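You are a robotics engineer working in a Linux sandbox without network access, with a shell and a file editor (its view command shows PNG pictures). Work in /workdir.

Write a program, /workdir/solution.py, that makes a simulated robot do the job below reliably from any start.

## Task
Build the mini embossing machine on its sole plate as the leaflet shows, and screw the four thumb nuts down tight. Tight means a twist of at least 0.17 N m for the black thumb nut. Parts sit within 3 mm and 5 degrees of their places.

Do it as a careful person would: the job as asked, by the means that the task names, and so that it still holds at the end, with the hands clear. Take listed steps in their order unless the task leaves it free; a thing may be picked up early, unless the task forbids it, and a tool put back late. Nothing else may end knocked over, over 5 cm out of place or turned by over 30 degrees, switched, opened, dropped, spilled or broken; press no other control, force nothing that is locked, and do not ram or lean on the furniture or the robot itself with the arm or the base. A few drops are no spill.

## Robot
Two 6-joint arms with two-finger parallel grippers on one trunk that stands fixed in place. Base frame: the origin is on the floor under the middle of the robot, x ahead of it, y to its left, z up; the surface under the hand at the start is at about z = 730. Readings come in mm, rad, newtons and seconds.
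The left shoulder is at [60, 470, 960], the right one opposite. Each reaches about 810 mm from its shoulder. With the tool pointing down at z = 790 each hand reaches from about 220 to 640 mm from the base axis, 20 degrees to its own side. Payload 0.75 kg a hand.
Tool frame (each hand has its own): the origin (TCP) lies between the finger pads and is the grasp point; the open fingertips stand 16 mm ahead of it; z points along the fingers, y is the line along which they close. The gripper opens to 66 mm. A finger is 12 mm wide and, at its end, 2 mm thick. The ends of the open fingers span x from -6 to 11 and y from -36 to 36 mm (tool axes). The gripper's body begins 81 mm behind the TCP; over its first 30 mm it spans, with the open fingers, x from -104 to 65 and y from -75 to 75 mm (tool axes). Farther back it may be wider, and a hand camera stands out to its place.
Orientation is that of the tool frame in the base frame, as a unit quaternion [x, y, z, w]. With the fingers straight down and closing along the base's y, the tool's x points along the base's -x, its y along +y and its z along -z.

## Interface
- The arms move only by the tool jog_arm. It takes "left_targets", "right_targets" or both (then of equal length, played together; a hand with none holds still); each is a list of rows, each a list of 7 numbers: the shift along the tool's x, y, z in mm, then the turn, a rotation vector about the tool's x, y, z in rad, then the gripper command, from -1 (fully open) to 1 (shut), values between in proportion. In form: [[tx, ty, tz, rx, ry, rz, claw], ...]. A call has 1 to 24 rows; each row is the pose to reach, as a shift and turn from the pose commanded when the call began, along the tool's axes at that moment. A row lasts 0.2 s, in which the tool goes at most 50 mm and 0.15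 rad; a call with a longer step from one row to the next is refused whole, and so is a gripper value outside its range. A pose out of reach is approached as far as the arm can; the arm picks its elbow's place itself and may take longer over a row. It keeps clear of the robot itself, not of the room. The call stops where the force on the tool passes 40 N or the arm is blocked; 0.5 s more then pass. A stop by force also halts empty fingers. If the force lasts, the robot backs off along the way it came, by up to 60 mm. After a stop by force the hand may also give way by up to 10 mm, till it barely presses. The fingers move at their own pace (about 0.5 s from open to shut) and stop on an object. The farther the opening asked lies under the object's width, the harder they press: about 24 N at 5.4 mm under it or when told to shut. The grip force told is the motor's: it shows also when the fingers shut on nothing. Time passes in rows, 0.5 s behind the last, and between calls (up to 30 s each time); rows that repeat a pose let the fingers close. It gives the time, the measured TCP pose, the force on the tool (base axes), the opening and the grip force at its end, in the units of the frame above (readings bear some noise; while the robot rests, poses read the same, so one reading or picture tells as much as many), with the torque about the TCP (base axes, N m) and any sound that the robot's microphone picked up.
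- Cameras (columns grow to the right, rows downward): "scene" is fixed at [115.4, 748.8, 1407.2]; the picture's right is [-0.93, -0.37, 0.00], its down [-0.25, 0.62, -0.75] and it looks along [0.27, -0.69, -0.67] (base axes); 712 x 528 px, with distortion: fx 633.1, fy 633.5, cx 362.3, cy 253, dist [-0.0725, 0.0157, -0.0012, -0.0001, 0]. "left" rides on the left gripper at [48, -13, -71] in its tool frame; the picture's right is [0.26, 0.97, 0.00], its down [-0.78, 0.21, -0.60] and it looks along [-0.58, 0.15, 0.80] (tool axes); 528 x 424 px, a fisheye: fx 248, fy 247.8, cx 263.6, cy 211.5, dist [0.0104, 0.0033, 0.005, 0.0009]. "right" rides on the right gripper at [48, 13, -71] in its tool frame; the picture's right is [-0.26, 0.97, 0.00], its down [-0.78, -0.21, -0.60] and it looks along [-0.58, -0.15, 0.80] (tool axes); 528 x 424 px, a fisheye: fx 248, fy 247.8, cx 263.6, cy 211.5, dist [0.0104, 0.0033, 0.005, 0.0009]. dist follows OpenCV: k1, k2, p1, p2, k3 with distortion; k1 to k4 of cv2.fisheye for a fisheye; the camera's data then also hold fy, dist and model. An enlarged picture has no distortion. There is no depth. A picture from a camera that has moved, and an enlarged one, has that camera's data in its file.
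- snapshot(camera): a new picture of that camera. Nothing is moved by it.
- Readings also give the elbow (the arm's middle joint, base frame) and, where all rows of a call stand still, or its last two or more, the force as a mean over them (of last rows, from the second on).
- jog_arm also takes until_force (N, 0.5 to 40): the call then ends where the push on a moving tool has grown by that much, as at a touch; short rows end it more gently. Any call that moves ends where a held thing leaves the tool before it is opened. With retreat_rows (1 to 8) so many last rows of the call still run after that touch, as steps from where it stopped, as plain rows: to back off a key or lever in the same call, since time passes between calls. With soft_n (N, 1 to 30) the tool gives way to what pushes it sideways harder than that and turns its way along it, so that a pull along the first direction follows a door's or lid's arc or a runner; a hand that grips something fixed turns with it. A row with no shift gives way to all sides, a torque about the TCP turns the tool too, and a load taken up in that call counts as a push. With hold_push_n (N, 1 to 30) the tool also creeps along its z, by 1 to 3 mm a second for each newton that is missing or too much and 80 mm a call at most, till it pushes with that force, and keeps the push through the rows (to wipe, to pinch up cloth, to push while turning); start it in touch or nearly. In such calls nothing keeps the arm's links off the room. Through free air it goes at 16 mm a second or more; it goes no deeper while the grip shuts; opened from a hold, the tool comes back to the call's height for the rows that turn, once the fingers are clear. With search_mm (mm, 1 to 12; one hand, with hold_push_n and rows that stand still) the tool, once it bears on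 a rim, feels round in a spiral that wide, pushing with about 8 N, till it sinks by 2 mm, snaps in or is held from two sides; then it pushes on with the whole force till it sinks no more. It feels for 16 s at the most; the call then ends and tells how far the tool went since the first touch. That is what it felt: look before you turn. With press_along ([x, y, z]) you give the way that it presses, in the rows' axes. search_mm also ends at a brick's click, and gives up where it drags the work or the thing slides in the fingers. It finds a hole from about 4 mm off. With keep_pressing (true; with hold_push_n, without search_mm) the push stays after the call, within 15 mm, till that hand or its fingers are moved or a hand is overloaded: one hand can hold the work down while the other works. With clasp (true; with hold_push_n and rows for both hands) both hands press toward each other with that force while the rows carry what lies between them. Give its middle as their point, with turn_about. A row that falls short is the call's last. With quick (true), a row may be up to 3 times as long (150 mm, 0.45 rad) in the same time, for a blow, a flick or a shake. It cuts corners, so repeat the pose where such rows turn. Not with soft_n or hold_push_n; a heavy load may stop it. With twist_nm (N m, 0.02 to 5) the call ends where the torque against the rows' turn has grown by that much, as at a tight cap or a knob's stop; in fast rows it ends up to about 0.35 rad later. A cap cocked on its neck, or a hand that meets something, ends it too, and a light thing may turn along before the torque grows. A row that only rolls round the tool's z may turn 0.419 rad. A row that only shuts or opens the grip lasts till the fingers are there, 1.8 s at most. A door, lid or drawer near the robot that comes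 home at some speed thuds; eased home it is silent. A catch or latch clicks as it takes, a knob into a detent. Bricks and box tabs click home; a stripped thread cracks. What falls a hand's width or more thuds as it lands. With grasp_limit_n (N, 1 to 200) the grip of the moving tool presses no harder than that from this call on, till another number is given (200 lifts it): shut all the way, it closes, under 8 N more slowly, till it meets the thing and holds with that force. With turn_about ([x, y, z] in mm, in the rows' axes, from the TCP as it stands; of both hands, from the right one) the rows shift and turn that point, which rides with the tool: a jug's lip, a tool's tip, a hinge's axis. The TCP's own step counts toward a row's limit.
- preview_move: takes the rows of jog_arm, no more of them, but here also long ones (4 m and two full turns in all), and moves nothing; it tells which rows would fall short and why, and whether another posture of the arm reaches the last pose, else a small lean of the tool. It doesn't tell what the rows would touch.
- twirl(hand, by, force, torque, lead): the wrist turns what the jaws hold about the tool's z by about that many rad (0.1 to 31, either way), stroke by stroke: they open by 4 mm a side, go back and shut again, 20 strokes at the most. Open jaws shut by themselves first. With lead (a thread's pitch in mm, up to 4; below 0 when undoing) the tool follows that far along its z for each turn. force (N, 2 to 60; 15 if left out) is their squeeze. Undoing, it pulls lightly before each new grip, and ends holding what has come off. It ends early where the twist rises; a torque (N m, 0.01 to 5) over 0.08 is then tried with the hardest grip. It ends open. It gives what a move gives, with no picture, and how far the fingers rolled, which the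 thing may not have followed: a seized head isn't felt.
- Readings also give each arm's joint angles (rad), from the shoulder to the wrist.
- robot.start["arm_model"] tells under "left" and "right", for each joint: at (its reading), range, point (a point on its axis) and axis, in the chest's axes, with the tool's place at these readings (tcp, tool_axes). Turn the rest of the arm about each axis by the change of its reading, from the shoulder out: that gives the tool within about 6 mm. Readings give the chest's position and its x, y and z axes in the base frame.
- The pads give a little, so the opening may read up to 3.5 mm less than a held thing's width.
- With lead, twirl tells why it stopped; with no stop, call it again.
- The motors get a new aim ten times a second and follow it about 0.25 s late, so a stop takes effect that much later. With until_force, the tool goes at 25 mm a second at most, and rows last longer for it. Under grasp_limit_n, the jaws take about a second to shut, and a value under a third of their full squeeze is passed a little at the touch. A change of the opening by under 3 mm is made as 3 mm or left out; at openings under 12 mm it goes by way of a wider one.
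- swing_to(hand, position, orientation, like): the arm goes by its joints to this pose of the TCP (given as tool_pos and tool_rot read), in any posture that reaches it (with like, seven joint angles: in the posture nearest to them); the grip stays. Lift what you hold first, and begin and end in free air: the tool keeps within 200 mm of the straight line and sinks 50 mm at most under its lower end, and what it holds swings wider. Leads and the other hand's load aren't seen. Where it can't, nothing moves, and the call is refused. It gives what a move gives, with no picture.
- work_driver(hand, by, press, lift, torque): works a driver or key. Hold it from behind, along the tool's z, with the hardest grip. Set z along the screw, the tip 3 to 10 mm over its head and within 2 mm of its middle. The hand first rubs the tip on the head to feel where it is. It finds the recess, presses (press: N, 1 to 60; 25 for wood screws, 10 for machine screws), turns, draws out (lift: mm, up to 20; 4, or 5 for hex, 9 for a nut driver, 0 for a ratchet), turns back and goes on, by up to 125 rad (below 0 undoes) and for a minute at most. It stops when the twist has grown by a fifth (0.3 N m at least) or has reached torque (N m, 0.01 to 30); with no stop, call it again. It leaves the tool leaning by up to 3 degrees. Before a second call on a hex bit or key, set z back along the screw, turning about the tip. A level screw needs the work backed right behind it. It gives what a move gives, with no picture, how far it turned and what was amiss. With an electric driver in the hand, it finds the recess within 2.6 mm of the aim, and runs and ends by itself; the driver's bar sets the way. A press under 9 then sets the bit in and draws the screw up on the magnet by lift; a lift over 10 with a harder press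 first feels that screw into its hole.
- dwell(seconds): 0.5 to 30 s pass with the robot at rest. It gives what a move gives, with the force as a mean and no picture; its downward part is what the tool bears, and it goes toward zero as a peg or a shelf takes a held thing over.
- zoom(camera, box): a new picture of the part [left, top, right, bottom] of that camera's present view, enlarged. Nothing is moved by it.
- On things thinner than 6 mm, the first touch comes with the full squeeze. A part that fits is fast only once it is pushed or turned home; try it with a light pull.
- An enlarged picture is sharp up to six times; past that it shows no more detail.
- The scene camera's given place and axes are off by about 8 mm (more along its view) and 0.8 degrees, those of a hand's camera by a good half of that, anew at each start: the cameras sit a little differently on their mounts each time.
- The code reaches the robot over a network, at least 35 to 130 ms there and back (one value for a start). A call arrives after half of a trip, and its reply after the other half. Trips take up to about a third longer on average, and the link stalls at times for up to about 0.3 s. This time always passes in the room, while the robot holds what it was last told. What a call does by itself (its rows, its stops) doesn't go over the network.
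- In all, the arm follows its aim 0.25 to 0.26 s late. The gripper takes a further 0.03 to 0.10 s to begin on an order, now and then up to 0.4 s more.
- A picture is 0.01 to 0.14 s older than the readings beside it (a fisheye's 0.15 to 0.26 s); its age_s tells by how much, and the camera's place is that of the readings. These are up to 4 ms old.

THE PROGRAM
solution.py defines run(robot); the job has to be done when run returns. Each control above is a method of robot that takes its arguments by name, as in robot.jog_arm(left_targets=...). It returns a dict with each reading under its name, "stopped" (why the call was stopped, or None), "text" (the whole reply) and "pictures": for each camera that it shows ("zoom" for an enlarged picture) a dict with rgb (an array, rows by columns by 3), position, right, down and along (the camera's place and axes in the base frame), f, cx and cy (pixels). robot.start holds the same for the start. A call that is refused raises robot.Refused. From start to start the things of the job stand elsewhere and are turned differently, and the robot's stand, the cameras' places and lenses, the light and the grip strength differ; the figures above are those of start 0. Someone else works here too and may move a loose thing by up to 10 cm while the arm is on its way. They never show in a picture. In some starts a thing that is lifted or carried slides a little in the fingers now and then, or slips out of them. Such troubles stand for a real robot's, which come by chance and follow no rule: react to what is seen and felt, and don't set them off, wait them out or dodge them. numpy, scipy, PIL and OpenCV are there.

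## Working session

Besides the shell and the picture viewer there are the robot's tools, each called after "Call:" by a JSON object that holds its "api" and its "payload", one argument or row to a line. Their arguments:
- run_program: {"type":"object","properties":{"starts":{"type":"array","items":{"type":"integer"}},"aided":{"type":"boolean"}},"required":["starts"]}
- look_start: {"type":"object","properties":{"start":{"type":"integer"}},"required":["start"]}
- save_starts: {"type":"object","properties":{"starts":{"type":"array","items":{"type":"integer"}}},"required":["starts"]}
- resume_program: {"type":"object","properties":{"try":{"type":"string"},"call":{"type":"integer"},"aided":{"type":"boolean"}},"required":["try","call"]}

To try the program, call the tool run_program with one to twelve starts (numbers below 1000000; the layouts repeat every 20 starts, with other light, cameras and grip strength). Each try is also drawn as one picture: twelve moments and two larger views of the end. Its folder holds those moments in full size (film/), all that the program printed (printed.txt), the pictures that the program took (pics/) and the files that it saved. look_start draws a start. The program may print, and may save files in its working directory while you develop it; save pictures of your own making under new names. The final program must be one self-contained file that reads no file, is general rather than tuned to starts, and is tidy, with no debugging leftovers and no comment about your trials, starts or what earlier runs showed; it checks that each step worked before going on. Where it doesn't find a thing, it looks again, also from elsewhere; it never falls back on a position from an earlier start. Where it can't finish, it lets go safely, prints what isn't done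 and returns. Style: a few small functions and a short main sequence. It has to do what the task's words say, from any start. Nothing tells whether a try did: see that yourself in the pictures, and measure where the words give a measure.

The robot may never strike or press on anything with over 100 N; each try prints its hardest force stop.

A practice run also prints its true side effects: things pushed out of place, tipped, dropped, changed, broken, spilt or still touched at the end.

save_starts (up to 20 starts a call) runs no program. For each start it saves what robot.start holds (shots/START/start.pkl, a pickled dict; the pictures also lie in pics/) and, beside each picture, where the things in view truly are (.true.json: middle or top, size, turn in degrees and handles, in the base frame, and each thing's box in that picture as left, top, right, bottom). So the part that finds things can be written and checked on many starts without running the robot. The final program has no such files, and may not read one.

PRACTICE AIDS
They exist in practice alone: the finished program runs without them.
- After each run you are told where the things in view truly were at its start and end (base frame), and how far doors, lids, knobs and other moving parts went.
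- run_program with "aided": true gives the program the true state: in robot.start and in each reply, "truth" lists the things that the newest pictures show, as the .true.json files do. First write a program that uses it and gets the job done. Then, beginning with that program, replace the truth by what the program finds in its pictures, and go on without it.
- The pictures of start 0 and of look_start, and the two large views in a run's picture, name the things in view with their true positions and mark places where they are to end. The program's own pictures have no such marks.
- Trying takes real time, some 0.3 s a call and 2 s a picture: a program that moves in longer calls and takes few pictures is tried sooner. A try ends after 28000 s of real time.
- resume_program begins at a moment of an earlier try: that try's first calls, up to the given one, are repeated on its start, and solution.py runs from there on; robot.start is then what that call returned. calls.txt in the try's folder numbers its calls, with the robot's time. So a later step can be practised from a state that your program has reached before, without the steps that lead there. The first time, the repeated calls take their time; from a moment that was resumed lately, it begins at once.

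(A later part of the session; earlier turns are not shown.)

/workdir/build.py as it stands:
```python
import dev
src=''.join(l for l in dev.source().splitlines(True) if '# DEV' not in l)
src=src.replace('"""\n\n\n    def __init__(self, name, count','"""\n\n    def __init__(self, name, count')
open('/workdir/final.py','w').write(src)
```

```bash
cd /workdir && cat src/g_bench.py src/h_planning.py
```

```text
# ---------------------------------------------------------------- what stands where

VIEWS = (-90, 90), (60, 110), (50, 330), (-100, 340)
MORE_VIEWS = (-20, 220), (-20, 440), (-170, 220), (0, 0), (110, 220), (-180, 30), (-150, 480), (80, 480), (-20, 580)
FARTHEST = 190, 590
BOARD_RIM = Shape([prism(lattice(*BOARD.T), -1, 0)]).middles


class Part:
    """A part at a pose, with the share of its edges that a picture bore out. Halfway, it is on its way to a seat."""

    def __init__(self, kind, place, share=1., halfway=False):
        self.kind, self.place, self.share, self.halfway = kind, place, share, halfway
        self.middle, self.skin = apply(place, kind.shape.middle), apply(place, kind.shape.skin)
        self.cells = set(map(tuple, np.round(self.skin[:, :2] / 5)))

    def overlaps(self, other):
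        return len(self.cells & other.cells) > .4 * min(len(self.cells), len(other.cells))


def cradle(part):
    """Points on the wooden cradle of a roller or the hood."""
    along, points = part.place[:3, 1], lattice(range(-36, 37, 4), (-36, -32, -28, 28, 32, 36), (4, 8))
    if part.kind is not HOOD:
        points = lattice(range(-18, 19, 4), (-47, -42, -37, 37, 42, 47), np.arange(part.kind.holder + 6, 0, -5))
    return points @ [np.cross(along, Z), along, Z] + part.place[:3, 3] * [1, 1, 0]


def find_pegs(plan):
    """Points on the small wooden pegs that stand on the mat."""
    wood = (plan.colours['wood'] > .5) & plan.seen
    _, _, stats, centres = cv2.connectedComponentsWithStats(wood.astype(np.uint8))
    small = (stats[:, cv2.CC_STAT_AREA] > 3) & (stats[:, 2:4].max(1) < 10)
    spots = np.insert(centres[small] * plan.step + plan.corner, 2, 0, axis=1)
    spots += (plan.eye - spots) * 5 / plan.eye[2]
    spots = spots[(ground(spots + 6) == 0) & (ground(spots - 6) == 0) & (norm(spots - plan.eye, axis=1) < 1.35 * plan.eye[2])]
    return (spots[:, None] * [1, 1, 0] + prism(ring(3, 6), 3, 7)).reshape(-1, 3)


class Bench:
    """The arms, the loose parts, the parts that are built in, and what else is in the way."""

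    def __init__(self, robot):
        self.arms = Arm(robot, 'left'), Arm(robot, 'right')
        self.sightings, self.built, self.pegs, self.cradles = [], [], np.zeros((0, 3)), np.zeros((0, 3))
        self.lost_at, self.searched, self.attempt = np.zeros(2), set(), None

    def use(self, arm):
        """Makes room for an arm."""
        self.arms[arm is self.arms[0]].park()
        return arm

    def note_mishap(self):
        """Makes the posture of the last attempt less welcome, and a new search worth while."""
        if self.attempt:
            arm, tool = self.attempt
            arm.mishaps.append(arm.solve(tool))
        self.searched, self.attempt = set(), None

    def obstacles(self, without=None):
        parts = [part.skin for part in self.loose + self.built if part is not without]
        return np.vstack([PLATE.skin, BOARD_RIM, self.pegs, self.cradles, *parts]).astype(np.float32)

    def close_up(self, arm, point, span=150):
        """An enlarged picture that knows what the rest of the machine hides in it."""
        picture = arm.zoom(point, span)
        if norm(point[:2]) < 180:
            others = [(part.kind.shape, part.place) for part in self.built if norm(part.middle - point) > 3]
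            picture.blockers += [(PLATE, np.eye(4)), *others]
        return picture

    @property
    def loose(self):
        """The best sightings that go together. The roller with the crank comes first, as it holds the plain one's shape."""
        ranked, parts = sorted(self.sightings, key=lambda part: -part.share), []
        for part in [part for part in ranked if part.kind is CRANKED][:1] + ranked:
            known = sum(other.kind is part.kind for other in parts + self.built)
            if known < part.kind.count and not any(map(part.overlaps, parts)):
                parts.append(part)
        return parts

    def forget(self, part):
        self.sightings = [other for other in self.sightings if not other.overlaps(part)]
        self.lost_at = part.middle[:2]

    def missing(self, kind, share=SURE):
        return kind.count - sum(part.kind is kind and part.share > share for part in self.loose + self.built)

    def doubts(self, kind):
        """Sightings of a kind that a second look may bear out."""
        parts = [part for part in self.loose if part.share > SURE]
        known = len(parts)
        for part in sorted(self.sightings, key=lambda part: -part.share):
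            if part.kind is kind and not any(map(part.overlaps, parts)):
                parts.append(part)
        return parts[known:known + 3]

    def scan(self, spot, kinds=KINDS, unlike=False):
        """Looks down on a spot and notes the pegs and the parts of these kinds around it."""
        arm = self.use(self.arms[int(spot[1] < 0)])
        if not arm.view([*spot, 0], 270, unlike=[arm.joints] * unlike):
            return
        picture = arm.look()
        plan = Plan(picture, np.array([*spot, 0]), 190, 1.6)
        self.pegs = np.vstack([self.pegs, find_pegs(plan)])
        for kind in kinds:
            tried = [part for part in self.loose if part.share > CLEAR and part.kind is not PLAIN]
            if not self.missing(kind, CLEAR):
                continue
            guesses = [Part(kind, place) for score, place in plan.guesses(kind, 5) if score > .44]
            for guess in [part for part in self.doubts(kind) if norm(part.middle[:2] - spot) < 60] + guesses:
                possible = not on_plate(guess.middle) and (abs(guess.middle[:2]) < FARTHEST).all()
                if possible and not any(map(guess.overlaps, tried)):
                    match = identify(self.close_up(arm, guess.middle, 90 if kind is NUT else 170), kind, guess.middle)
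                    tried.append(guess)
                    if match.share > LIKELY:
                        self.sightings.append(Part(kind, match.place, match.share))

    def scan_machine(self, arm, kind):
        """Looks for a part that has come down on the plate or on what is built in."""
        machine = [(PLATE, np.eye(4)), *((part.kind.shape, part.place) for part in self.built)]
        top = max([10, *(part.middle[2] for part in self.built)]) + 20
        if self.use(arm).view(top * Z, 200, unlike=[arm.joints]):
            arm.look()
            picture = arm.zoom(top / 2 * Z, 250)
            picture.blockers += machine
            match = identify_stray(picture, kind, machine)
            if match and match.share > SURE:
                self.sightings.append(Part(kind, match.place, match.share, halfway=True))

    def search(self, kind):
        """Looks round for the missing parts of a kind, from where one was last lost outward, and then on the machine."""
        spots = sorted(((x, sign * y) for x, y in VIEWS + MORE_VIEWS for sign in (1, -1)),
                       key=lambda spot: norm(spot - self.lost_at))
        for spot in [self.lost_at] * self.lost_at.any().item() + [part.middle[:2] for part in self.doubts(kind)] + spots:
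            if self.missing(kind):
                self.scan(spot, [kind], unlike=True)
        for arm in self.arms:
            if self.missing(kind):
                self.scan_machine(arm, kind)
        self.searched.add(kind)

    def find(self, kind):
        """The loose parts of a kind. Where a search has not found them all, it makes do with those that it has."""
        for _ in range(2):
            if kind not in self.searched or not any(part.kind is kind for part in self.loose):
                self.search(kind)
        return [part for part in self.loose if part.kind is kind]

    def look_again(self, part):
        """Forgets all that was seen around a part and finds it anew."""
        self.sightings = [other for other in self.sightings if norm(other.middle - part.middle) > 90]
        self.lost_at = part.middle[:2]
        for kind in KINDS:
            self.search(kind)

    def survey(self):
        """Calibrates both arms and finds all parts."""
        for arm, sign in zip(self.arms, (1, -1)):
            calibrate(self.use(arm))
            for x, y in VIEWS:
                self.scan((x, sign * y))
        for kind in KINDS:
            self.search(kind)
        self.cradles = np.vstack([self.cradles, *(cradle(part) for part in self.loose if part.kind.in_holder(part.place))])


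# ---------------------------------------------------------------- planning

EXTRA_MOVE = 4
FIRST_TURN = 60
STROKE_OPENING = 38
PAD = TIP - 5 * Z
MISHAP_RANGE = np.array([.2, .3, .4, .6, .4, .6])
SKEWS = np.vstack([0 * Z, *(sign * angle * np.eye(3) for sign in (-1, 1) for angle in (9, 18, 27, 38, 50))])
Hold = collections.namedtuple('Hold', 'tool opening place seat')


def clearance(tool, opening, points):
    """How far the hand is from the nearest of the points; below zero where it meets them."""
    local = apply(inv(tool).astype(np.float32), points)
    x, y, back = abs(local[:, 0] - TIP[0]), abs(local[:, 1]) - opening / 2, TIP[2] - local[:, 2]
    fingers = np.max([-back, x - np.minimum(4.5 + .35 * back, 29), .115 * back - y, y - np.minimum(2 + .49 * back, 28.5)], 0)
    body = local[back > 65]
    return min(fingers.min(initial=99), np.maximum(HAND_BOXES[:, :1] - body, body - HAND_BOXES[:, 1:]).max(2).min(initial=99))


@functools.cache
def usable_grasps(kind):
    """The grasps in which only the pads touch the part, their widths, and a toll for being off its middle."""
    skin, pads = kind.shape.skin.astype(np.float32), apply(kind.grasps, PAD[None])[:, 0]
    good = np.array([clearance(grasp, min(width + 8, OPEN), skin) > 2.5 for grasp, width in zip(kind.grasps, kind.widths)])
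    tolls = (norm(pads - kind.shape.middle * (kind is not CRANKED), axis=1) / 40) ** 2 + kind.tolls
    return kind.grasps[good], kind.widths[good], tolls[good]


def awkwardness(arm, ways, leeway=0):
    """What it costs an arm to take its tool through a few poses, for many such ways at once.
    Postures in which something went wrong before cost more."""
    joints, slack = arm.solve(ways), arm.slack(ways).min(0) + .03 * leeway
    smooth = abs(np.diff(joints, axis=0)).max((0, -1)) < 1.2
    toll = sum(3 * np.exp(-(((joints[0] - mishap) / MISHAP_RANGE) ** 2).sum(-1)) for mishap in arm.mishaps)
    return np.where(smooth & (slack > 0), .15 / (slack.clip(0) + .05) + toll, np.inf)


def bites(tool, width, skin):
    """Whether both pads find a part as they shut."""
    local = apply(inv(tool), skin)
    across = local[(abs(local[:, 0] - TIP[0]) < 5) & (local[:, 2] < TIP[2] - 3), 1]
    return len(across) > 0 and np.ptp(across) > width - 1


class Placement:
    """A place for a part, as poses that all do, with what each grasp costs each arm in each of them.
    The ways are these poses, the same raised, and any others that the part must take. Obstacles are checked only on demand.
    Where the poses are askew to a part, it is the pads' middle that stays where it would be on that part."""

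    def __init__(self, arms, ways, grasps, obstacles, spares, toll=0, askew_to=None, seats=None, leeway=0):
        self.poses, (self.grasps, self.widths, _), self.spares, self.seats = ways[0], grasps, spares, seats
        self.askew_to, self.leeway, self.others = askew_to, leeway, ways[2:]
        self.obstacles = obstacles[norm(obstacles[:, :2] - self.poses[:, :2, 3].mean(0), axis=1) < 280]
        self.backdrop = max(162, self.poses[0, 0, 3] + 50)
        unskewed = self.poses if askew_to is None else np.resize(askew_to.place @ askew_to.kind.same, self.poses.shape)
        self.shifts = (unskewed - self.poses)[:, :3] @ (self.grasps @ np.r_[PAD, 1]).T
        heights = (self.poses[:, None, 2:3] @ self.grasps)[:, :, 0]
        n, g = np.nonzero(heights[..., 2] < .05 + .1 * leeway)
        lowest = (heights[n, g, :3] @ hand_corners(self.widths.min()).T).min(1) + heights[n, g, 3] + self.shifts[n, 2, g]
        n, g = (index[lowest + leeway > ground(self.poses[:, :3, 3]).min()] for index in (n, g))
        posture = 3 * (1 + heights[n, g, 2]) + .5 * (-heights[n, g, 0]).clip(0) + np.broadcast_to(toll, len(self.poses))[n]
        tools = np.array(ways)[:, n] @ self.grasps[g]
        tools[..., :3, 3] += self.shifts[n, :, g]
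        self.costs = np.full((len(arms), len(self.grasps), len(self.poses)), np.inf, np.float32)
        self.costs[:, g, n] = [awkwardness(arm, tools, leeway) + posture for arm in arms]
        self.best, self.holds = self.costs.min(2), {}

    def room(self, tool, opening):
        """How far the hand is from the ground, from the leaflet that stands behind the board, and from the obstacles."""
        corners = apply(tool, hand_corners(opening))
        room = min(1 + 1.5 * (corners[:, 2] - ground(corners)).min(),
                   (self.backdrop + .3 * corners[:, 2] - corners[:, 0]).min(), 9)
        if room + self.leeway > 1:
            room = min(room, clearance(tool, opening, self.obstacles[self.obstacles[:, 2] > corners[:, 2].min() - 9]))
        return room + self.leeway

    def hold(self, arm, g):
        """An arm's best hold with a grasp, now with the obstacles taken into its cost."""
        while np.isfinite(self.best[arm, g]) and (g, n := self.costs[arm, g].argmin()) not in self.holds:
            place = pose(self.shifts[n, :, g]) @ self.poses[n]
            tool = place @ self.grasps[g]
            openings = np.minimum(self.widths[g] + self.spares, OPEN)
            room, opening = max(((self.room(tool, opening), opening) for opening in openings), key=lambda entry: entry[0])
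            room = min([room] + [self.room(way[n] @ self.grasps[g], opening) for way in self.others if room > 1])
            works = room > 1 and (self.askew_to is None or bites(tool, self.widths[g], self.askew_to.skin))
            self.costs[:, g, n] += 8 / (room + 1) - .8 if works else np.inf
            self.holds[g, n] = Hold(tool, opening, place, None if self.seats is None else self.seats[n])
            self.best[:, g] = self.costs[:, g].min(1)
        return self.holds.get((g, self.costs[arm, g].argmin()))


def entry_height(kind):
    """The height from which a part goes straight down to its seat."""
    return ROD_TOP + 12 + 11 * (kind.colour == 'steel')


def rise_of(part):
    """How far a part has to go straight up to be free."""
    return max(entry_height(part.kind) - part.kind.level(part.place), 10) if on_plate(part.middle) else 50


def lying(arms, part, grasps, obstacles, skewed=False, leeway=0):
    """Where a part lies. Fingers that come at a skew turn it as they shut, most readily about an upright axis."""
    kind, skews = part.kind, SKEWS if skewed else SKEWS[:1]
    poses = combos(part.place, pose(turn=np.radians(skews)), kind.same)
    toll = np.repeat(norm(skews, axis=1) / 5 - abs(skews @ part.place[2, :3]) / 10, len(kind.same))
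    obstacles = np.vstack([obstacles, part.skin], dtype=np.float32)
    return Placement(arms, [poses, pose(rise_of(part) * Z) @ poses], grasps, obstacles,
                     np.array([10, 18, 28, 42][:4 if skewed else 2]), toll, part if skewed else None, leeway=leeway)


def seated(arms, kind, seats, grasps, obstacles, leeway=0):
    """Seats in the machine. Where the hand can't go all the way, the part may be let go a little higher."""
    lifts = np.array([lift for lift in kind.lifts if lift == kind.lifts[0] or seats[0][2, 3] + lift < ROD_TOP - 10])
    poses = combos(pose(np.outer(lifts, Z)), seats, kind.same)
    ways = [poses, pose(np.outer(entry_height(kind) - kind.level(poses), Z)) @ poses]
    if kind is NUT:
        ways += [poses @ spin(Z, -FIRST_TURN * share) for share in (.5, 1)]
    toll = np.repeat((lifts - lifts[0]) / kind.lifts[-1] * 6, len(poses) // len(lifts))
    seats = combos([np.eye(4)] * len(lifts), seats, kind.same)
    return Placement(arms, ways, grasps, obstacles, np.array([6]), toll, seats=seats, leeway=leeway)


def stopovers(arms, kind, grasps, obstacles):
    """Free places on the mat in front of the plate, where a part can be set down and taken anew."""
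    tree, spots = KDTree(obstacles[obstacles[:, 2] > 1, :2]), lattice(range(-145, -115, 7), range(-140, 141, 10), (0,))
    room, found = tree.query(spots[:, :2])[0].clip(max=60) - abs(spots[:, 1]) / 10, []
    for _ in range(2):
        spot = spots[room.argmax()]
        room[norm(spots - spot, axis=1) < 50] = -np.inf
        for rest, yaw in itertools.product(kind.rests, range(0, 360, 30)):
            poses = pose(spot, np.radians(yaw) * Z) @ rest @ kind.same
            skin = apply(poses[0], kind.shape.skin)
            new = all(np.min(gap(poses, other.poses[0]), axis=1).sum() >= 1 for other in found)
            if new and tree.query(skin[:, :2])[0].min() > 10:
                toll = 2 * (skin[:, 2].max() > 60)
                found.append(Placement(arms, [poses, pose(50 * Z) @ poses], grasps, obstacles, np.array([14]), toll))
    return found


def route(start, goal, stops, tolls):
    """The cheapest way from one placement to another, by two stops at most.
    Gives its cost, and its first arm, grasp and placement."""
    places = [goal, *stops]
    for _ in range(1000):
        costs, known = np.array([place.best for place in places]) + tolls, sum(len(place.holds) for place in [start, *places])
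        onward = [np.r_[0, np.full(len(stops), np.inf)]]
        for _ in range(2):
            arriving = (costs + onward[-1][:, None, None]).min(0)
            onward.append(np.r_[0, (costs[1:] + arriving).min((1, 2)) + EXTRA_MOVE])
        here, leaving, legs = start, start.best + tolls, []
        for rest in onward[::-1]:
            totals = (leaving + costs + rest[:, None, None]).reshape(len(places), -1)
            k = totals.min(1).argmin()
            options = [divmod(index, len(tolls)) for index in np.argsort(totals[k])[:25] if np.isfinite(totals[k, index])]
            if not options:
                return np.inf, None, None, None
            legs.append((totals[k].min(), *options[0], places[k]))
            for option in options:
                if places[k].hold(*option) and np.isfinite(places[k].best[option]):
                    here.hold(*option)
            here, leaving = places[k], costs[k]
            if here is goal:
                break
        if known == sum(len(place.holds) for place in [start, *places]):
            return legs[0]
    return np.inf, None, None, None


def plan_pick(bench, part, seats):
    """The arm, hold, grasp and width with which to take a part toward a seat, and whether it goes there directly; or None.
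    It tries the direct way first, then stopovers, then skewed pinches, and last of all less room for the hand."""
    kind, obstacles, grasps = part.kind, bench.obstacles(without=part), usable_grasps(part.kind)
    arms, stops = bench.arms, []
    for tries, enough in enumerate((2 * EXTRA_MOVE, 5 * EXTRA_MOVE, 8 * EXTRA_MOVE, np.inf)):
        leeway = 1.5 * (tries == 3)
        if tries in (0, 3):
            goal = seated(arms, kind, seats, grasps, obstacles, leeway / 2)
        if tries == 1:
            stops = stopovers(arms, kind, grasps, obstacles)
        else:
            start = lying(arms, part, grasps, obstacles, tries > 1 and kind.tips, leeway)
        cost, arm, g, place = route(start, goal, stops, grasps[2])
        if cost < enough:
            break
    bench.dev = cost, place and place.hold(arm, g), place and grasps[1][g]  # DEV
    return place and (bench.arms[arm], start.hold(arm, g), grasps[0][g], grasps[1][g], place is goal)


def plan_put(bench, arm, kind, held, seats, direct):
    """The hold in which to let go of a part that the hand has in this pose: at a seat, at a stopover, or None."""
    obstacles, index = bench.obstacles(), bench.arms.index(arm)
    grasps = inv(held)[None], np.array([arm.width + .5]), np.array([5.])
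    goal = seated(bench.arms, kind, seats, grasps, obstacles, leeway=1)
    hold = goal.hold(index, 0)
    if goal.best[index, 0] < (4 if direct else 1) * EXTRA_MOVE:
        return hold
    grasps = tuple(map(np.concatenate, zip(grasps, usable_grasps(kind))))
    hand = types.SimpleNamespace(best=np.full((2, len(grasps[0])), np.inf), holds={}, hold=lambda *_: None)
    hand.best[index, 0] = 0
    goal = seated(bench.arms, kind, seats, grasps, obstacles)
    place = route(hand, goal, stopovers(bench.arms, kind, grasps, obstacles), grasps[2])[3]
    return place and place.hold(index, 0)


def way_in(arm, hold, obstacles):
    """The clearest way into a hold: a pose over it where the hand can open wide, and the pose straight below that
    from which the hand goes along its fingers."""
    def merit(back):
        near = hold.tool @ pose(-back * Z)
        way = np.vstack([line(hold.tool, near)[::3], pose(np.outer(range(0, 100, 8), Z)) @ near])
        return arm.slack(way[:-6]).min() > 0, min(3, *(clearance(tool, hold.opening, obstacles) for tool in way))
    obstacles = obstacles[norm(obstacles[:, :2] - hold.tool[:2, 3], axis=1) < 280]
    near = hold.tool @ pose(-max((10, 20, 0, 35, 50), key=merit) * Z)
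    above = [arm.raised(near, by) for by in range(40, 160, 10)]
    return next((tool for tool in above if clearance(tool, OPEN, obstacles) > 8), above[-1]), near


def plan_stroke(bench, seat):
    """The arm that turns a nut farthest in one stroke, with little lean, and its poses along that stroke."""
    grasps, _, tolls = (values[usable_grasps(NUT)[1] == 23] for values in usable_grasps(NUT))
    obstacles = bench.obstacles()
    obstacles = obstacles[(obstacles[:, 2] > 99) & (norm(obstacles[:, :2] - seat[:2, 3], axis=1) > 14)]
    turns, options = seat @ spin(Z, -np.arange(0, 360, 5)), []
    for grasp, toll in zip(grasps[grasps[:, 2, 2] < -.55], tolls[grasps[:, 2, 2] < -.55]):
        tools = turns @ grasp
        for arm in bench.arms:
            costs = awkwardness(arm, np.array([tools, np.roll(tools, -1, 0), pose(30 * Z) @ tools])) + toll
            good = np.isfinite(costs) & (arm.slack(tools) > .04)
            good[good] = [clearance(tool, STROKE_OPENING, obstacles) > 3 for tool in tools[good]]
            runs = np.array([np.r_[np.roll(good, -first)[:42], False].argmin() for first in range(72)])
            first = np.where(runs == runs.max(), np.roll(arm.slack(tools), -runs.max() // 2), -9).argmax()
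            merit = runs.max() * np.exp(-costs[(first + runs.max() // 2) % 72] / 10) * (-grasp[2, 2]) ** .7
            options.append((merit, arm, np.roll(tools, -first, 0)[:runs.max()]))
    _, arm, tools = max(options, key=lambda option: option[0])
    if len(tools) < 5:
        raise Trouble('no arm can turn the nut')
    return arm, tools
```

```bash
cd /workdir && export OPENBLAS_NUM_THREADS=1 && python3 dev.py && python3 build.py && python3 lint.py; awk 'length>128' final.py; wc -l final.py; grep -n "DEV\|open(\|pickle\|truth" final.py; time timeout 500 python3 mock.py 3 10 2>&1 | tail -20
```

```text
long fit_grid 30
no doc: ['spin', 'apply', 'unit', 'lattice', 'ring', 'rounded', 'prism', 'circle', 'on_plate', 'blur', 'slope', 'wrap', 'hand_corners', 'best_of', 'tilt', '__init__', 'cut', '__init__', 'in_holder', '__init__', 'project', '__init__', 'update', 'call', 'mount', 'tool', 'camera', 'picture', 'snapshot', 'lowest', 'grip', 'park', '__init__', 'slide', 'refine', 'refine', 'possible', '__init__', 'overlaps', '__init__', 'obstacles', 'forget', 'missing', '__init__', 'merit', '__init__', 'place', 'let_go', 'refine', 'rank', 'reading', 'misfit', 'slid']
1777 lines; DEV False False
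1776 final.py
3 built 15 moves 20 calls 661 sim 1049 cpu 36 {'feed b hand': (36, -1.2)}
10 built 15 moves 16 calls 558 sim 893 cpu 19 {'feed b hand': (22, -1.5)}
real	0m55.716s
user	0m54.620s
sys	0m0.853s
```

```bash
cd /workdir && sed -n 1,520p final.py
```

```text
"""Builds the mini embossing machine with two soft arms and their hand cameras.

Lengths are in mm. The world frame has its origin on the mat, under the middle of the sole plate,
and its axes along the mat's grid. Each arm calibrates itself against that grid. Parts are found
by fitting their edges to pictures, and every move of a part is planned from a set of grasps.
"""
import collections
import contextlib
import functools
import itertools
import types

import cv2
import numpy as np
from numpy.linalg import inv, norm
from scipy.optimize import least_squares
from scipy.spatial import ConvexHull, KDTree
from scipy.spatial.transform import Rotation

X, Y, Z = np.eye(3)


class Trouble(Exception):
    """A step did not work."""


# ---------------------------------------------------------------- geometry

def pose(shift=(0, 0, 0), turn=(0, 0, 0)):
    """4 x 4 poses from shifts and rotation vectors; both may be stacks."""
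    shift, turn = np.broadcast_arrays(np.asarray(shift, float), np.asarray(turn, float))
    out = np.zeros(shift.shape[:-1] + (4, 4))
    out[..., :3, :3] = Rotation.from_rotvec(turn.reshape(-1, 3).copy()).as_matrix().reshape(turn.shape + (3,))
    out[..., :3, 3], out[..., 3, 3] = shift, 1
    return out


def spin(axis, degrees):
    return pose(turn=np.radians(degrees)[..., None] * axis)


def vector(poses):
    """Shift and rotation vector of poses, as six numbers each."""
    turn = Rotation.from_matrix(poses[..., :3, :3].reshape(-1, 3, 3)).as_rotvec()
    return np.concatenate([poses[..., :3, 3], turn.reshape(poses.shape[:-2] + (3,))], -1)


def apply(poses, points):
    return points @ poses[..., :3, :3].swapaxes(-1, -2) + (poses[..., None, :3, 3] if poses.ndim > 2 else poses[:3, 3])


def combos(*stacks):
    """All products of one pose from each stack."""
    out = np.eye(4)[None]
    for stack in stacks:
        out = (out[:, None] @ np.reshape(stack, (-1, 4, 4))).reshape(-1, 4, 4)
    return out


def unit(v):
    return v / (norm(v, axis=-1, keepdims=True) + 1e-12)


def lattice(*axes):
    return np.array(list(itertools.product(*axes)), float)


def gap(a, b):
    """Distance (mm) and angle (degrees) between poses."""
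    step = vector(inv(a) @ b)
    return norm(step[..., :3], axis=-1), np.degrees(norm(step[..., 3:], axis=-1))


def line(start, end):
    """Closely spaced poses on the straight way between two poses."""
    step = vector(inv(start) @ end)
    steps = np.linspace(0, step, int(max(norm(step[:3]) / 2, norm(step[3:]) / .01)) + 2)[1:]
    return start @ pose(steps[:, :3], steps[:, 3:])


# ---------------------------------------------------------------- the parts

def ring(radius, count=24):
    angles = (np.arange(count) + .5) * 2 * np.pi / count
    return radius * np.c_[np.cos(angles), np.sin(angles)]


def rounded(length, width, radius):
    corners = ring(radius, 16)
    return corners + np.sign(corners) * [length / 2 - radius, width / 2 - radius]


def prism(outline, low, high, axis=2):
    return np.vstack([np.insert(np.asarray(outline, float), axis, end, axis=1) for end in (low, high)])


def circle(radius, centre, normal):
    points = np.insert(ring(radius, 16), 2, 0, axis=1) + centre
    return np.vstack([points, points[:1]]), normal


class Shape:
    """Convex solids, with outlines and thin dark ticks on their faces, cut into short edges that a picture can show."""

    def __init__(self, solids, marks=(), ticks=()):
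        self.corners, self.planes, pieces, skin = np.vstack(solids), [], [], []
        for points in solids:
            hull = ConvexHull(points)
            normals = hull.equations[:, :3]
            self.planes.append(np.unique(hull.equations.round(3), axis=0))
            for face, corners in enumerate(hull.simplices):
                a, b, c = points[corners]
                shares = lattice(*(np.linspace(0, 1, int(norm(end - a) / 2.5) + 2) for end in (b, c)))
                skin.append(a + shares[shares.sum(1) < 1.001] @ [b - a, c - a])
                for k, other in enumerate(hull.neighbors[face]):
                    if other > face and normals[face] @ normals[other] < .9995:
                        pieces += self.cut(*points[np.delete(corners, k)], normals[face], normals[other])
        for points, normal in marks:
                pieces += self.cut(a, b, normal, normal)
        self.thin = np.arange(len(pieces) + len(ticks)) >= len(pieces)
        pieces += [(middle, 4 * Y, Z, Z) for middle in ticks]
        self.middle = (self.corners.min(0) + self.corners.max(0)) / 2
        self.middles, self.steps, self.side_a, self.side_b = np.array(pieces).transpose(1, 0, 2)
        fold = (self.side_a * self.side_b).sum(1)
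        self.drawn = fold > .9999
        self.sharp = (fold < .8) | self.drawn
        skin = np.vstack([self.corners, self.middles, *skin])
        self.skin = skin[np.unique(np.round(skin / 4), axis=0, return_index=True)[1]]

    @staticmethod
    def cut(a, b, side_a, side_b):
        count = int(norm(b - a) / 4) + 1
        return [(a + (b - a) * (k + .5) / count, (b - a) / count, side_a, side_b) for k in range(count)]

    def hides(self, eye, points, grow=-.3):
        """Which points the shape, grown by so much, hides from the eye."""
        hidden = np.zeros(len(points), bool)
        for planes in self.planes:
            slope = (points - eye) @ planes[:, :3].T + 1e-9
            share = (grow - planes[:, 3] - planes[:, :3] @ eye) / slope
            hidden |= np.where(slope < 0, share, 0).max(1) < np.where(slope > 0, share, 1).min(1).clip(max=1)
        return hidden

    def encloses(self, points):
        """Which points lie well inside the shape."""
        return np.any([(points @ planes[:, :3].T + planes[:, 3]).max(1) < -3 for planes in self.planes], axis=0)

    def edges(self, eye):
        """Indices of the edge pieces that show from the eye."""
        sight = self.middles - eye
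        a, b = (self.side_a * sight).sum(1) < 0, (self.side_b * sight).sum(1) < 0
        index = np.nonzero((a != b) | (self.sharp & a))[0]
        return index[~self.hides(eye, self.middles[index])]


TIP = np.array([2, 0, 16])
GRID = 25
BOARD = np.array([[-185, -370], [135, 370]])
TABLE = -17
ROD_TOP = 110
RODS = lattice((-28, 28), (-46, 46), (0,))
BRACKETS = [lattice(sx * np.array(xs), sy * np.array(ys), (0, 7)) for sx in (-1, 1) for sy in (-1, 1)
            for xs, ys in (((73.5, 80.5), (36.5, 63.5)), ((53.5, 80.5), (56.5, 63.5)))]
PLATE = Shape([prism(rounded(146, 112, 6), 0, 10), *BRACKETS, *(prism(ring(3, 12), 10, ROD_TOP) + rod for rod in RODS),
               *(prism(ring(3, 12), 10, 17) + pin for pin in lattice((-48, 48), (-18, 18), (0,)))])


def ground(points):
    """The height of the mat or the table under points."""
    return np.where(((points[..., :2] > BOARD[0]) & (points[..., :2] < BOARD[1])).all(-1), 0., TABLE)


def on_plate(point):
    return (abs(point[:2]) < (73, 56)).all()


def pinches(axis, width, spots, depth=5, toll=0):
    """Grasps that close along an axis of the part, at these spots, from all round: tool poses, widths and tolls."""
    facing = spin(Z, -90) if axis[0] else spin(X, 90) if axis[2] else np.eye(4)
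    tools = combos(pose(spots), facing, spin(Y, np.arange(0, 360, 7.5)), spin(Z, np.array([0, 180])), pose(depth * Z - TIP))
    return tools, np.full(len(tools), width), np.full(len(tools), toll)


class Kind:
    """A kind of part: its shape and colour, the turns that leave it the same, the ways it can lie, and its grasps.
    On its way down into the machine it first meets something at the rim's height. It may be let go at the lifts
    over its seat. It may lie in a holder of that height. Twins are poses that look much alike, and a round part has an axis."""

    def __init__(self, name, count, shape, colour, same, lying, grasps,
                 rim=ROD_TOP, lifts=(0, 3, 6), holder=0, twins=(), axis=0 * Z):
        self.name, self.count, self.shape, self.colour, self.same = name, count, shape, colour, same
        self.tips, self.rim, self.lifts, self.twins, self.axis = colour not in ('steel', 'black'), rim, lifts, twins, axis
        turns = np.array([spin(axis, degrees) for axis, degrees in lying])
        self.rests = pose(-apply(turns, shape.corners)[..., 2].min(1)[:, None] * Z
                          - apply(turns, shape.middle[None])[:, 0] * [1, 1, 0]) @ turns
        self.holder, self.found_in = holder, np.vstack([[pose(holder * Z)], self.rests]) if holder else self.rests
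        self.grasps, self.widths, self.tolls = map(np.concatenate, zip(*grasps))

    def level(self, places):
        """How high poses of the part are, whichever way up it is where both look the same."""
        return (places[..., None, :, :] @ self.same)[..., 2, 3].min(-1)

    def in_holder(self, place):
        return self.holder > 0 and abs(place[2, 3] - self.holder) < 3


def block(name, height, grooves):
    """A bearing block with two holes for the rods and a half-round groove at each of these heights."""
    marks = [circle(4, (x, 0, z), Z if z else -Z) for x in (-28, 28) for z in (0, height)]
    for z in grooves:
        up, angles = (Z if z else -Z), np.linspace(0, np.pi, 7)[:, None]
        arc = 4.5 * (np.cos(angles) * X - np.sin(angles) * up) + z * Z
        marks += [(arc + 7 * side, side) for side in (Y, -Y)] + [(end + 7 * np.array([Y, -Y]), up) for end in arc[[0, -1]]]
    along, flips = (-26, -13, 0, 13, 26), [np.eye(4), pose(height * Z, np.pi * X)]
    return Kind(f'{name} bearing block', 2, Shape([prism(rounded(76.2, 14.2, 4), 0, height)], marks), name,
                combos(HALF_TURN, flips[:len(grooves)]),
                [(X, 0), (X, 90), (Y, 90), (X, 180)][:5 - len(grooves)],
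                [pinches(Y, 14, lattice(along, (0,), sorted({6, height / 2, height - 6, height - 11}))),
                 pinches(Y, 14, lattice((-32, 0, 32), (0,), (3, height - 3)), 3, toll=1),
                 pinches(Z, height, lattice((-16, 16, -32, 32), (0,), (height / 2,)), 3),
                 pinches(Z, height, lattice((-16, 16, -33, 33), (-4, 4), (height / 2,)), 2, toll=1)],
                lifts=(0, 6, 12, 20, 30, 42, 56, 70), twins=flips)


HALF_TURN = spin(Z, np.array([0, 180]))
ROLLER = np.vstack([prism(ring(11), -37, 37, 1), prism(ring(10), -38, 38, 1)]), prism(ring(4.1, 12), -53.8, 53.8, 1)
CRANK = (prism(np.vstack([ring(7.6, 16), ring(7.6, 16) - [0, 36.5]]), -62.3, -56.5, 1),
         prism(ring(6.5, 12) - [0, 36.5], -86, -62.3, 1))
PLAIN_GRASPS, CRANK_GRASPS = (pinches(X, 22, np.outer(along, Y), 7) for along in ((-12, 0, 12), (-16, -8, 0)))
NUDGES = combos(pose(np.outer((-2, 0, 2), Y)), spin(Z, np.array([-2, 0, 2])))
TEAL, CREAM, ORANGE = block('teal', 20, [20]), block('cream', 42, [0, 42]), block('orange', 24, [0])
PLAIN = Kind('plain roller', 1, Shape(ROLLER), 'steel', combos(HALF_TURN, spin(Y, np.arange(0, 360, 10))), [(X, 0)],
             [PLAIN_GRASPS], rim=41, holder=21.8, twins=NUDGES, axis=Y)
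CRANKED = Kind('roller with crank', 1, Shape(ROLLER + CRANK), 'steel', np.eye(4)[None], [(Y, 83), (Y, -83)],
               [(spin(Y, roll) @ CRANK_GRASPS[0], *CRANK_GRASPS[1:]) for roll in range(-90, 90, 10)],
               rim=83, holder=50, twins=NUDGES)
BED_SHAPE = Shape([prism([(-28, 0), (20, 0), (28, 23), (28, 27.2), (25.2, 30), (-28, 30)], -29, 29, 1)],
                  [(lattice((-25.5, 22.5), (-26, 26), (30,))[[0, 1, 3, 2, 0]], Z)],
                  [*lattice(np.arange(-23.1, 21, 4.8), (-24, 24), (30,)), *lattice((-3.9, 20.1), (-20, 20), (30,))])
BED = Kind('feed bed', 2, BED_SHAPE, 'cream', np.eye(4)[None], [(X, 0), (X, 180), (X, 90), (X, -90), (Y, -90)],
           [pinches(Y, 58, lattice((-15, 0, 15), (0,), (9, 16, 23))), pinches(X, 56, lattice((0,), (-14, 0, 14), (26,)), 2),
            pinches(Z, 30, lattice((-15, 0, 12), (-15, 0, 15), (15,)))],
           rim=17, lifts=(0, 3, 6, 8, 10), twins=combos(spin(Z, np.arange(0, 360, 90)), pose(np.outer((-1, 2), X))))
HOOD_SHAPE = Shape([prism(lattice((-38, 38), (-53, 53)), 0, 6), prism(rounded(12, 38, 4), 6, 24)],
                   [circle(3.9, rod + 6 * Z, Z) for rod in RODS])
HOOD = Kind('hood', 1, HOOD_SHAPE, 'teal', HALF_TURN, [(X, 0)],
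            [pinches(X, 12, lattice((0,), (-9, 0, 9), (15, 18)))], holder=8.2)
NUT_SHAPE = Shape([prism(ring(6.6, 16), 0, 9),
                   np.vstack([prism(ring(11.7, 16), 10.5, 20.3), prism(ring(11.4, 16), 21, 21), prism(ring(6.6, 16), 8, 8)])],
                  [circle(3.3, (0, 0, 21), Z), circle(3.3, (0, 0, 0), -Z)])
NUT = Kind('thumb nut', 4, NUT_SHAPE, 'black', spin(Z, np.arange(0, 360, 15)), [(X, 0), (X, 180), (X, 90), (X, 62)],
           [pinches(Y, 23, [[0, 0, 15.5]]), pinches(Y, 23, [[0, 0, 15.5]], 2, toll=.5),
            pinches(Y, 13, [[0, 0, 3.5]], 2, toll=.5), pinches(Z, 21, [[0, 0, 10.5]], toll=4)],
           lifts=(7,), axis=Z)
KINDS = HOOD, TEAL, ORANGE, NUT, CRANKED, PLAIN, BED, CREAM
# The leaflet's steps in their order, each with its seats. The far nuts go on before the near ones.
LEAFLET = ((TEAL, pose([(0, 46, 10), (0, -46, 10)])),
           (PLAIN, pose([(0, 0, 30)])),
           (BED, combos(HALF_TURN, pose((41, 0, 10)))),
           (CREAM, pose([(0, 46, 30), (0, -46, 30)])),
           (CRANKED, pose([(0, 0, 72)])),
           (ORANGE, pose([(0, 46, 72), (0, -46, 72)])),
           (HOOD, pose([(0, 0, 96)])),
           (NUT, pose(RODS[2:] + 102 * Z)),
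           (NUT, pose(RODS[:2] + 102 * Z)))


# ---------------------------------------------------------------- pictures

class Picture:
    """A hand camera's picture, with the camera's pose in the world."""

    def __init__(self, data, camera):
        self.rgb, self.camera, self.blockers = np.asarray(data['rgb']), camera, []
        self.focal = np.array([data['f'], data.get('fy', data['f'])])
        self.centre = np.array([data['cx'], data['cy']])
        self.fisheye = np.r_[1, data['dist']][::-1] if data.get('model') == 'fisheye' else None

    def project(self, points):
        local = apply(inv(self.camera), points)
        if self.fisheye is None:
            return local[..., :2] / np.maximum(local[..., 2:], 1e-3) * self.focal + self.centre
        angle = np.arctan2(norm(local[..., :2], axis=-1, keepdims=True), local[..., 2:])
        return unit(local[..., :2]) * angle * np.polyval(self.fisheye, angle ** 2) * self.focal + self.centre

    def rays(self, pixels):
        """Directions in the camera's frame."""
        flat = (pixels - self.centre) / self.focal
        angle = radius = norm(flat, axis=-1, keepdims=True)
        if self.fisheye is None:
            angle = np.arctan(radius)
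        else:
            for _ in range(5):
                angle = radius / np.polyval(self.fisheye, angle ** 2)
        return np.concatenate([unit(flat) * np.sin(angle), np.cos(angle)], -1)

    def on_level(self, pixels, height):
        """The world points at that height which the pixels show."""
        rays, eye = self.rays(pixels) @ self.camera[:3, :3].T, self.camera[:3, 3]
        return eye + rays * (height - eye[2]) / np.minimum(rays[..., 2:], -1e-3)

    def tones(self):
        """The picture without its thin bright lines."""
        return blur(cv2.morphologyEx(blur(np.sqrt(self.rgb + np.float32(8)), .6), cv2.MORPH_OPEN, np.ones((5, 5))), .6)

    def grey(self):
        """The colour of the mat, from the greyish pixels where it should be."""
        pixels = lattice(*(np.arange(4, size, 8) for size in self.rgb.shape[1::-1]))
        colours = self.rgb[tuple(pixels.astype(int).T[::-1])].astype(float)
        mat = (ground(self.on_level(pixels, 0)) == 0) & (np.ptp(colours, axis=1) < .25 * colours.max(1)) & (colours.max(1) > 75)
        return np.median(colours[mat], axis=0) if mat.sum() > 50 else np.full(3, np.median(colours))

    def shows(self, points):
        """Which points lie in the picture and aren't hidden by the fingers or other known things."""
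        pixels = self.project(points)
        good = ((pixels >= 4) & (pixels < np.array(self.rgb.shape[1::-1]) - 5)).all(-1)
        for shape, place in self.blockers:
            back = inv(place)
            good[good] = ~shape.hides(apply(back, self.camera[:3, 3]), apply(back, points[good]), grow=.7)
        return good


def blur(image, sigma):
    return cv2.GaussianBlur(image, (0, 0), sigma)


def slope(image, dx, dy):
    return cv2.Sobel(image, cv2.CV_32F, dx, dy, ksize=3, scale=(dx + dy) / 8)


def grid_lines(picture):
    """Points on thin bright lines over grey, and the lines' directions there."""
    rgb = picture.rgb.astype(np.float32)
    grey = blur(np.log(rgb.mean(2) + 25), 1.1)
    gx, gy, xx, yy, xy = (slope(grey, *order) for order in ((1, 0), (0, 1), (2, 0), (0, 2), (1, 1)))
    weight = np.clip(np.hypot((xx - yy) / 2, xy) - (xx + yy) / 2, 0, .02) ** 2 / (np.hypot(yy - xx, 2 * xy) + 1e-9)
    angle = np.arctan2(blur(-2 * xy * weight, 2.5), blur((yy - xx) * weight, 2.5)) / 2
    nx, ny = np.cos(angle), np.sin(angle)
    curve = xx * nx * nx + 2 * xy * nx * ny + yy * ny * ny
    offset = -(gx * nx + gy * ny) / np.minimum(curve, -1e-6)
    colour, smooth = blur(rgb, 2), blur(grey, 2.5)
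    good = ((curve < -.003) & (abs(offset) * np.maximum(abs(nx), abs(ny)) < .5) & (colour.mean(2) > 45)
            & (colour[..., 0] < 1.2 * colour[..., 2]) & (colour[..., 0] > .7 * colour[..., 2])
            & (np.hypot(slope(smooth, 1, 0), slope(smooth, 0, 1)) < .015))
    _, labels, stats, _ = cv2.connectedComponentsWithStats(good.astype(np.uint8))
    good &= (stats[:, cv2.CC_STAT_AREA] >= 6)[labels]
    normals = np.c_[nx[good], ny[good]]
    return np.argwhere(good)[:, ::-1] + offset[good][:, None] * normals, normals[:, ::-1] * [1, -1]


def wrap(value, period=GRID):
    return (value + period / 2) % period - period / 2


def rough_camera(camera, rays, planes):
    """Turns the camera till the lines run along x or y, then shifts it till they fall on the grid."""
    turn, each = camera[:3, :3], np.arange(len(rays))
    for scale in (.15, .12, .1, .07, .05, .04, .03, .03):
        normals, sight = planes @ turn.T, rays @ turn.T
        errors = normals[:, :2] / np.sqrt(1 - sight[:, :2] ** 2)
        along = abs(errors).argmin(1)
        weight = 1 / (1 + (errors[each, along] / scale) ** 2) ** 2
        jacobian = np.cross(normals, np.eye(3)[along]) / np.sqrt(1 - sight[each, along, None] ** 2)
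        step = np.linalg.solve(jacobian.T * weight @ jacobian + 2 * np.eye(3), jacobian.T * weight @ errors[each, along])
        turn = pose(turn=-step)[:3, :3] @ turn
    heights, best = camera[2, 3] + np.arange(-35, 35, 1.), (-1, camera)
    for tilt in pose(turn=lattice((-.03, 0, .03), (-.03, 0, .03), (0,)))[:, :3, :3]:
        sight = rays @ (tilt @ turn).T
        waves = np.exp(-2j * np.pi / GRID * np.outer(heights, sight[each, 1 - along] / sight[:, 2]).astype(np.float32))
        sums = waves @ ((weight * sight[:, 2] ** 4)[:, None] * np.eye(2)[1 - along])
        k = abs(sums).sum(1).argmax()
        if abs(sums[k]).sum() > best[0]:
            found = pose([*camera[:2, 3] + wrap(-np.angle(sums[k]) * GRID / 2 / np.pi - camera[:2, 3]), heights[k]])
            found[:3, :3] = tilt @ turn
            best = abs(sums[k]).sum(), found
    return best[1]


def fit_grid(picture, rough):
    """Corrects the picture's camera pose by the mat's grid. Tells how many line points agree."""
    pixels, directions = grid_lines(picture)
    reach = 60 if rough else 3
    spots = picture.on_level(pixels, 0)
    keep = (norm(spots - picture.camera[:3, 3], axis=1) < 2.2 * picture.camera[2, 3]) & (
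        (spots[:, :2] > BOARD[0] + 10 - reach) & (spots[:, :2] < BOARD[1] - 10 + reach)).all(1)
    if keep.sum() < 60:
        return 0
    rays = picture.rays(pixels[keep])
    planes = unit(np.cross(rays, picture.rays(pixels[keep] + directions[keep])))
    camera = rough_camera(picture.camera, rays, planes) if rough else picture.camera
    skew = (planes @ camera[:3, :3].T)[:, :2]
    axis, straight = np.eye(3)[abs(skew).argmax(1)], abs(skew).min(1) < .2
    prior, moved = np.diag(1 / np.repeat((10, .1) if rough else (1, .004), 3) ** 2), np.zeros(6)
    for scale in (5, 4, 3, 2, 1.5, 1.2, .8, .5, .5, .5)[0 if rough else 2:]:
        sight = rays @ camera[:3, :3].T
        length = camera[2, 3] / -sight[:, 2:]
        across = axis - Z * (axis * sight).sum(1, keepdims=True) / sight[:, 2:]
        zoom = picture.focal[0] / (length * norm(across, axis=1, keepdims=True))
        errors = wrap(((camera[:3, 3] + sight * length) * axis).sum(1)) * zoom[:, 0]
        jacobian = np.c_[across, np.cross(sight * length, across)] * zoom
        weight = straight / (1 + (errors / scale) ** 2) ** 2
        step = -np.linalg.solve(jacobian.T * weight @ jacobian + prior, jacobian.T * weight @ errors + prior @ moved)
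        moved += step
        camera = pose(camera[:3, 3] + step[:3], step[3:]) @ pose(-camera[:3, 3]) @ camera
    agree = int((weight > .25).sum())
    if agree < max(60, .45 * straight.sum()):
        return 0
    picture.camera = camera
    return agree


# ---------------------------------------------------------------- the arms

UPPER_ARM, FOREARM, HAND = 305.9, 300, 200
LIMITS = np.array([[-2.9, .18, .38, -2.95, .3, -2.95], [2.9, 2.6, 2.4, 2.95, 2.1, 2.95]])
PLAY, SHOULDER = np.array([2.8, 19, 5.5, 2.2, 3.8, 3]) / 1000, np.eye(6)[1]
OPEN = 66
SAFE_HEIGHT = 138
HAND_BOXES = np.array([[[-21, -76, -103], [21, 76, -76]], [[-34, -45, -230], [34, 45, -96]],
                       [[36, -32, -130], [73, 32, -64]], [[0, -32, -140], [73, 32, -94]],
                       [[-111, -26, -140], [0, 26, -97]]], np.float32)
HAND_BODY = np.vstack([lattice(*box.T) for box in HAND_BOXES])
STAND_CORNER, STAND_ROOM, SIDE_ROOM = np.array([40, -205]), 100, 605
# Spread of the calibration's numbers: shoulder place and tilt, joint offsets, camera mount.
SPREAD = np.r_[100, 100, 8, .005, .005, .02, .012, .012, .04, .04, .04, 4, 4, 7, .008, .008, .008]


def forward(joints):
    """Tool poses, from the shoulder, for azimuth, elevation, elbow bend and the wrist's roll, pitch and roll."""
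    out = np.eye(4)
    for k, (axis, length) in enumerate(zip((Z, -Y, Y, X, Y, X), (0, UPPER_ARM, FOREARM, 0, HAND, 0))):
        out = out @ pose(turn=joints[..., k, None] * axis) @ pose(length * X)
    return out @ spin(Y, 90)


def inverse(tools):
    """The joint angles that give tool poses."""
    x, y, z, place = (tools[..., :3, k] for k in range(4))
    wrist = place - HAND * z
    azimuth = np.arctan2(wrist[..., 1], wrist[..., 0])
    bend = np.arccos(np.clip(((wrist ** 2).sum(-1) - UPPER_ARM ** 2 - FOREARM ** 2) / (2 * UPPER_ARM * FOREARM), -1, 1))
    elevation = (np.arctan2(wrist[..., 2], norm(wrist[..., :2], axis=-1))
                 + np.arctan2(FOREARM * np.sin(bend), UPPER_ARM + FOREARM * np.cos(bend)))
    rise = elevation - bend
    fore = np.stack([np.cos(rise) * np.cos(azimuth), np.cos(rise) * np.sin(azimuth), np.sin(rise)], -1)
    side = np.stack([-np.sin(azimuth), np.cos(azimuth), 0 * azimuth], -1)
    return np.stack([azimuth, elevation, bend, np.arctan2((z * side).sum(-1), (z * np.cross(side, fore)).sum(-1)),
                     np.arccos(np.clip((z * fore).sum(-1), -1, 1)),
                     np.arctan2((y * fore).sum(-1), -(x * fore).sum(-1))], -1)


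def finger(opening, sign, length=70):
    """Corners of a finger, in the tool's frame."""
    return np.array([[TIP[0] + x * (4.5 + .35 * back), sign * (opening / 2 + y), TIP[2] - back]
                     for back in (0, length) for x in (-1, 1) for y in (.115 * back, min(2 + .49 * back, 28.5))])


FINGERS = {sign: Shape([finger(0, sign)]) for sign in (-1, 1)}


def hand_corners(opening):
    return np.vstack([finger(opening, -1), finger(opening, 1), HAND_BODY])


class Arm:
    """One arm with its camera. It takes and gives true poses in the world."""

    def __init__(self, robot, side):
        self.robot, self.side, start = robot, side, robot.start
        self.shoulder = np.add(start['chest position'], start['arm_model'][side]['point'][1])
        self.expected = np.r_[self.shoulder - (450, 0, 730 - TABLE), np.zeros(14)]
        self.errors, self.local, self.fixes = self.expected.copy(), np.eye(4), []
        self.opening, self.asked, self.load, self.play = OPEN, OPEN, np.zeros((0, 3)), np.zeros(6)
        self.mishaps = []
        self.update(start)
        data = start['pictures'][side]
        camera = pose(data['position'] - self.shoulder,
                      Rotation.from_matrix(np.array([data['right'], data['down'], data['along']]).T).as_rotvec())
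        self.given_mount = inv(self.read) @ camera
        self.lens = Picture(data, self.camera)

    def update(self, reply):
        def reading(name):
            return np.array(reply[f'{self.side}_{name}'], float)
        self.read = pose(reading('tool_pos') - self.shoulder, Rotation.from_quat(reading('tool_rot')).as_rotvec())
        self.joints, self.width = inverse(self.read), float(reading('width'))
        self.force, self.moment, self.stopped = reading('wrist_force'), reading('moment'), reply['stopped']

    def call(self, control, **arguments):
        try:
            return getattr(self.robot, control)(**arguments)
        except self.robot.Refused as refusal:
            raise Trouble(f'{control} was refused: {refusal}') from refusal

    def model(self, joints, errors):
        """The true tool poses at joint readings, given the calibration's numbers."""
        return pose(errors[:3], [*errors[3:5], 0]) @ forward(joints + errors[5:11])

    def mount(self, errors):
        return self.given_mount @ pose(errors[11:14], errors[14:])

    @property
    def tool(self):
        return self.local @ self.model(self.joints, self.errors)

    @property
    def camera(self):
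        return self.tool @ self.mount(self.errors)

    def solve(self, tools):
        """The joint readings at which the tool truly stands at these poses."""
        return inverse(inv(self.local @ pose(self.errors[:3], [*self.errors[3:5], 0])) @ tools) - self.errors[5:11]

    def slack(self, tools):
        """How far (rad) a stack of poses is inside the joints' limits, or the like for the hand's room
        from the robot's stand and from what stands beside the table."""
        joints = self.solve(tools)
```

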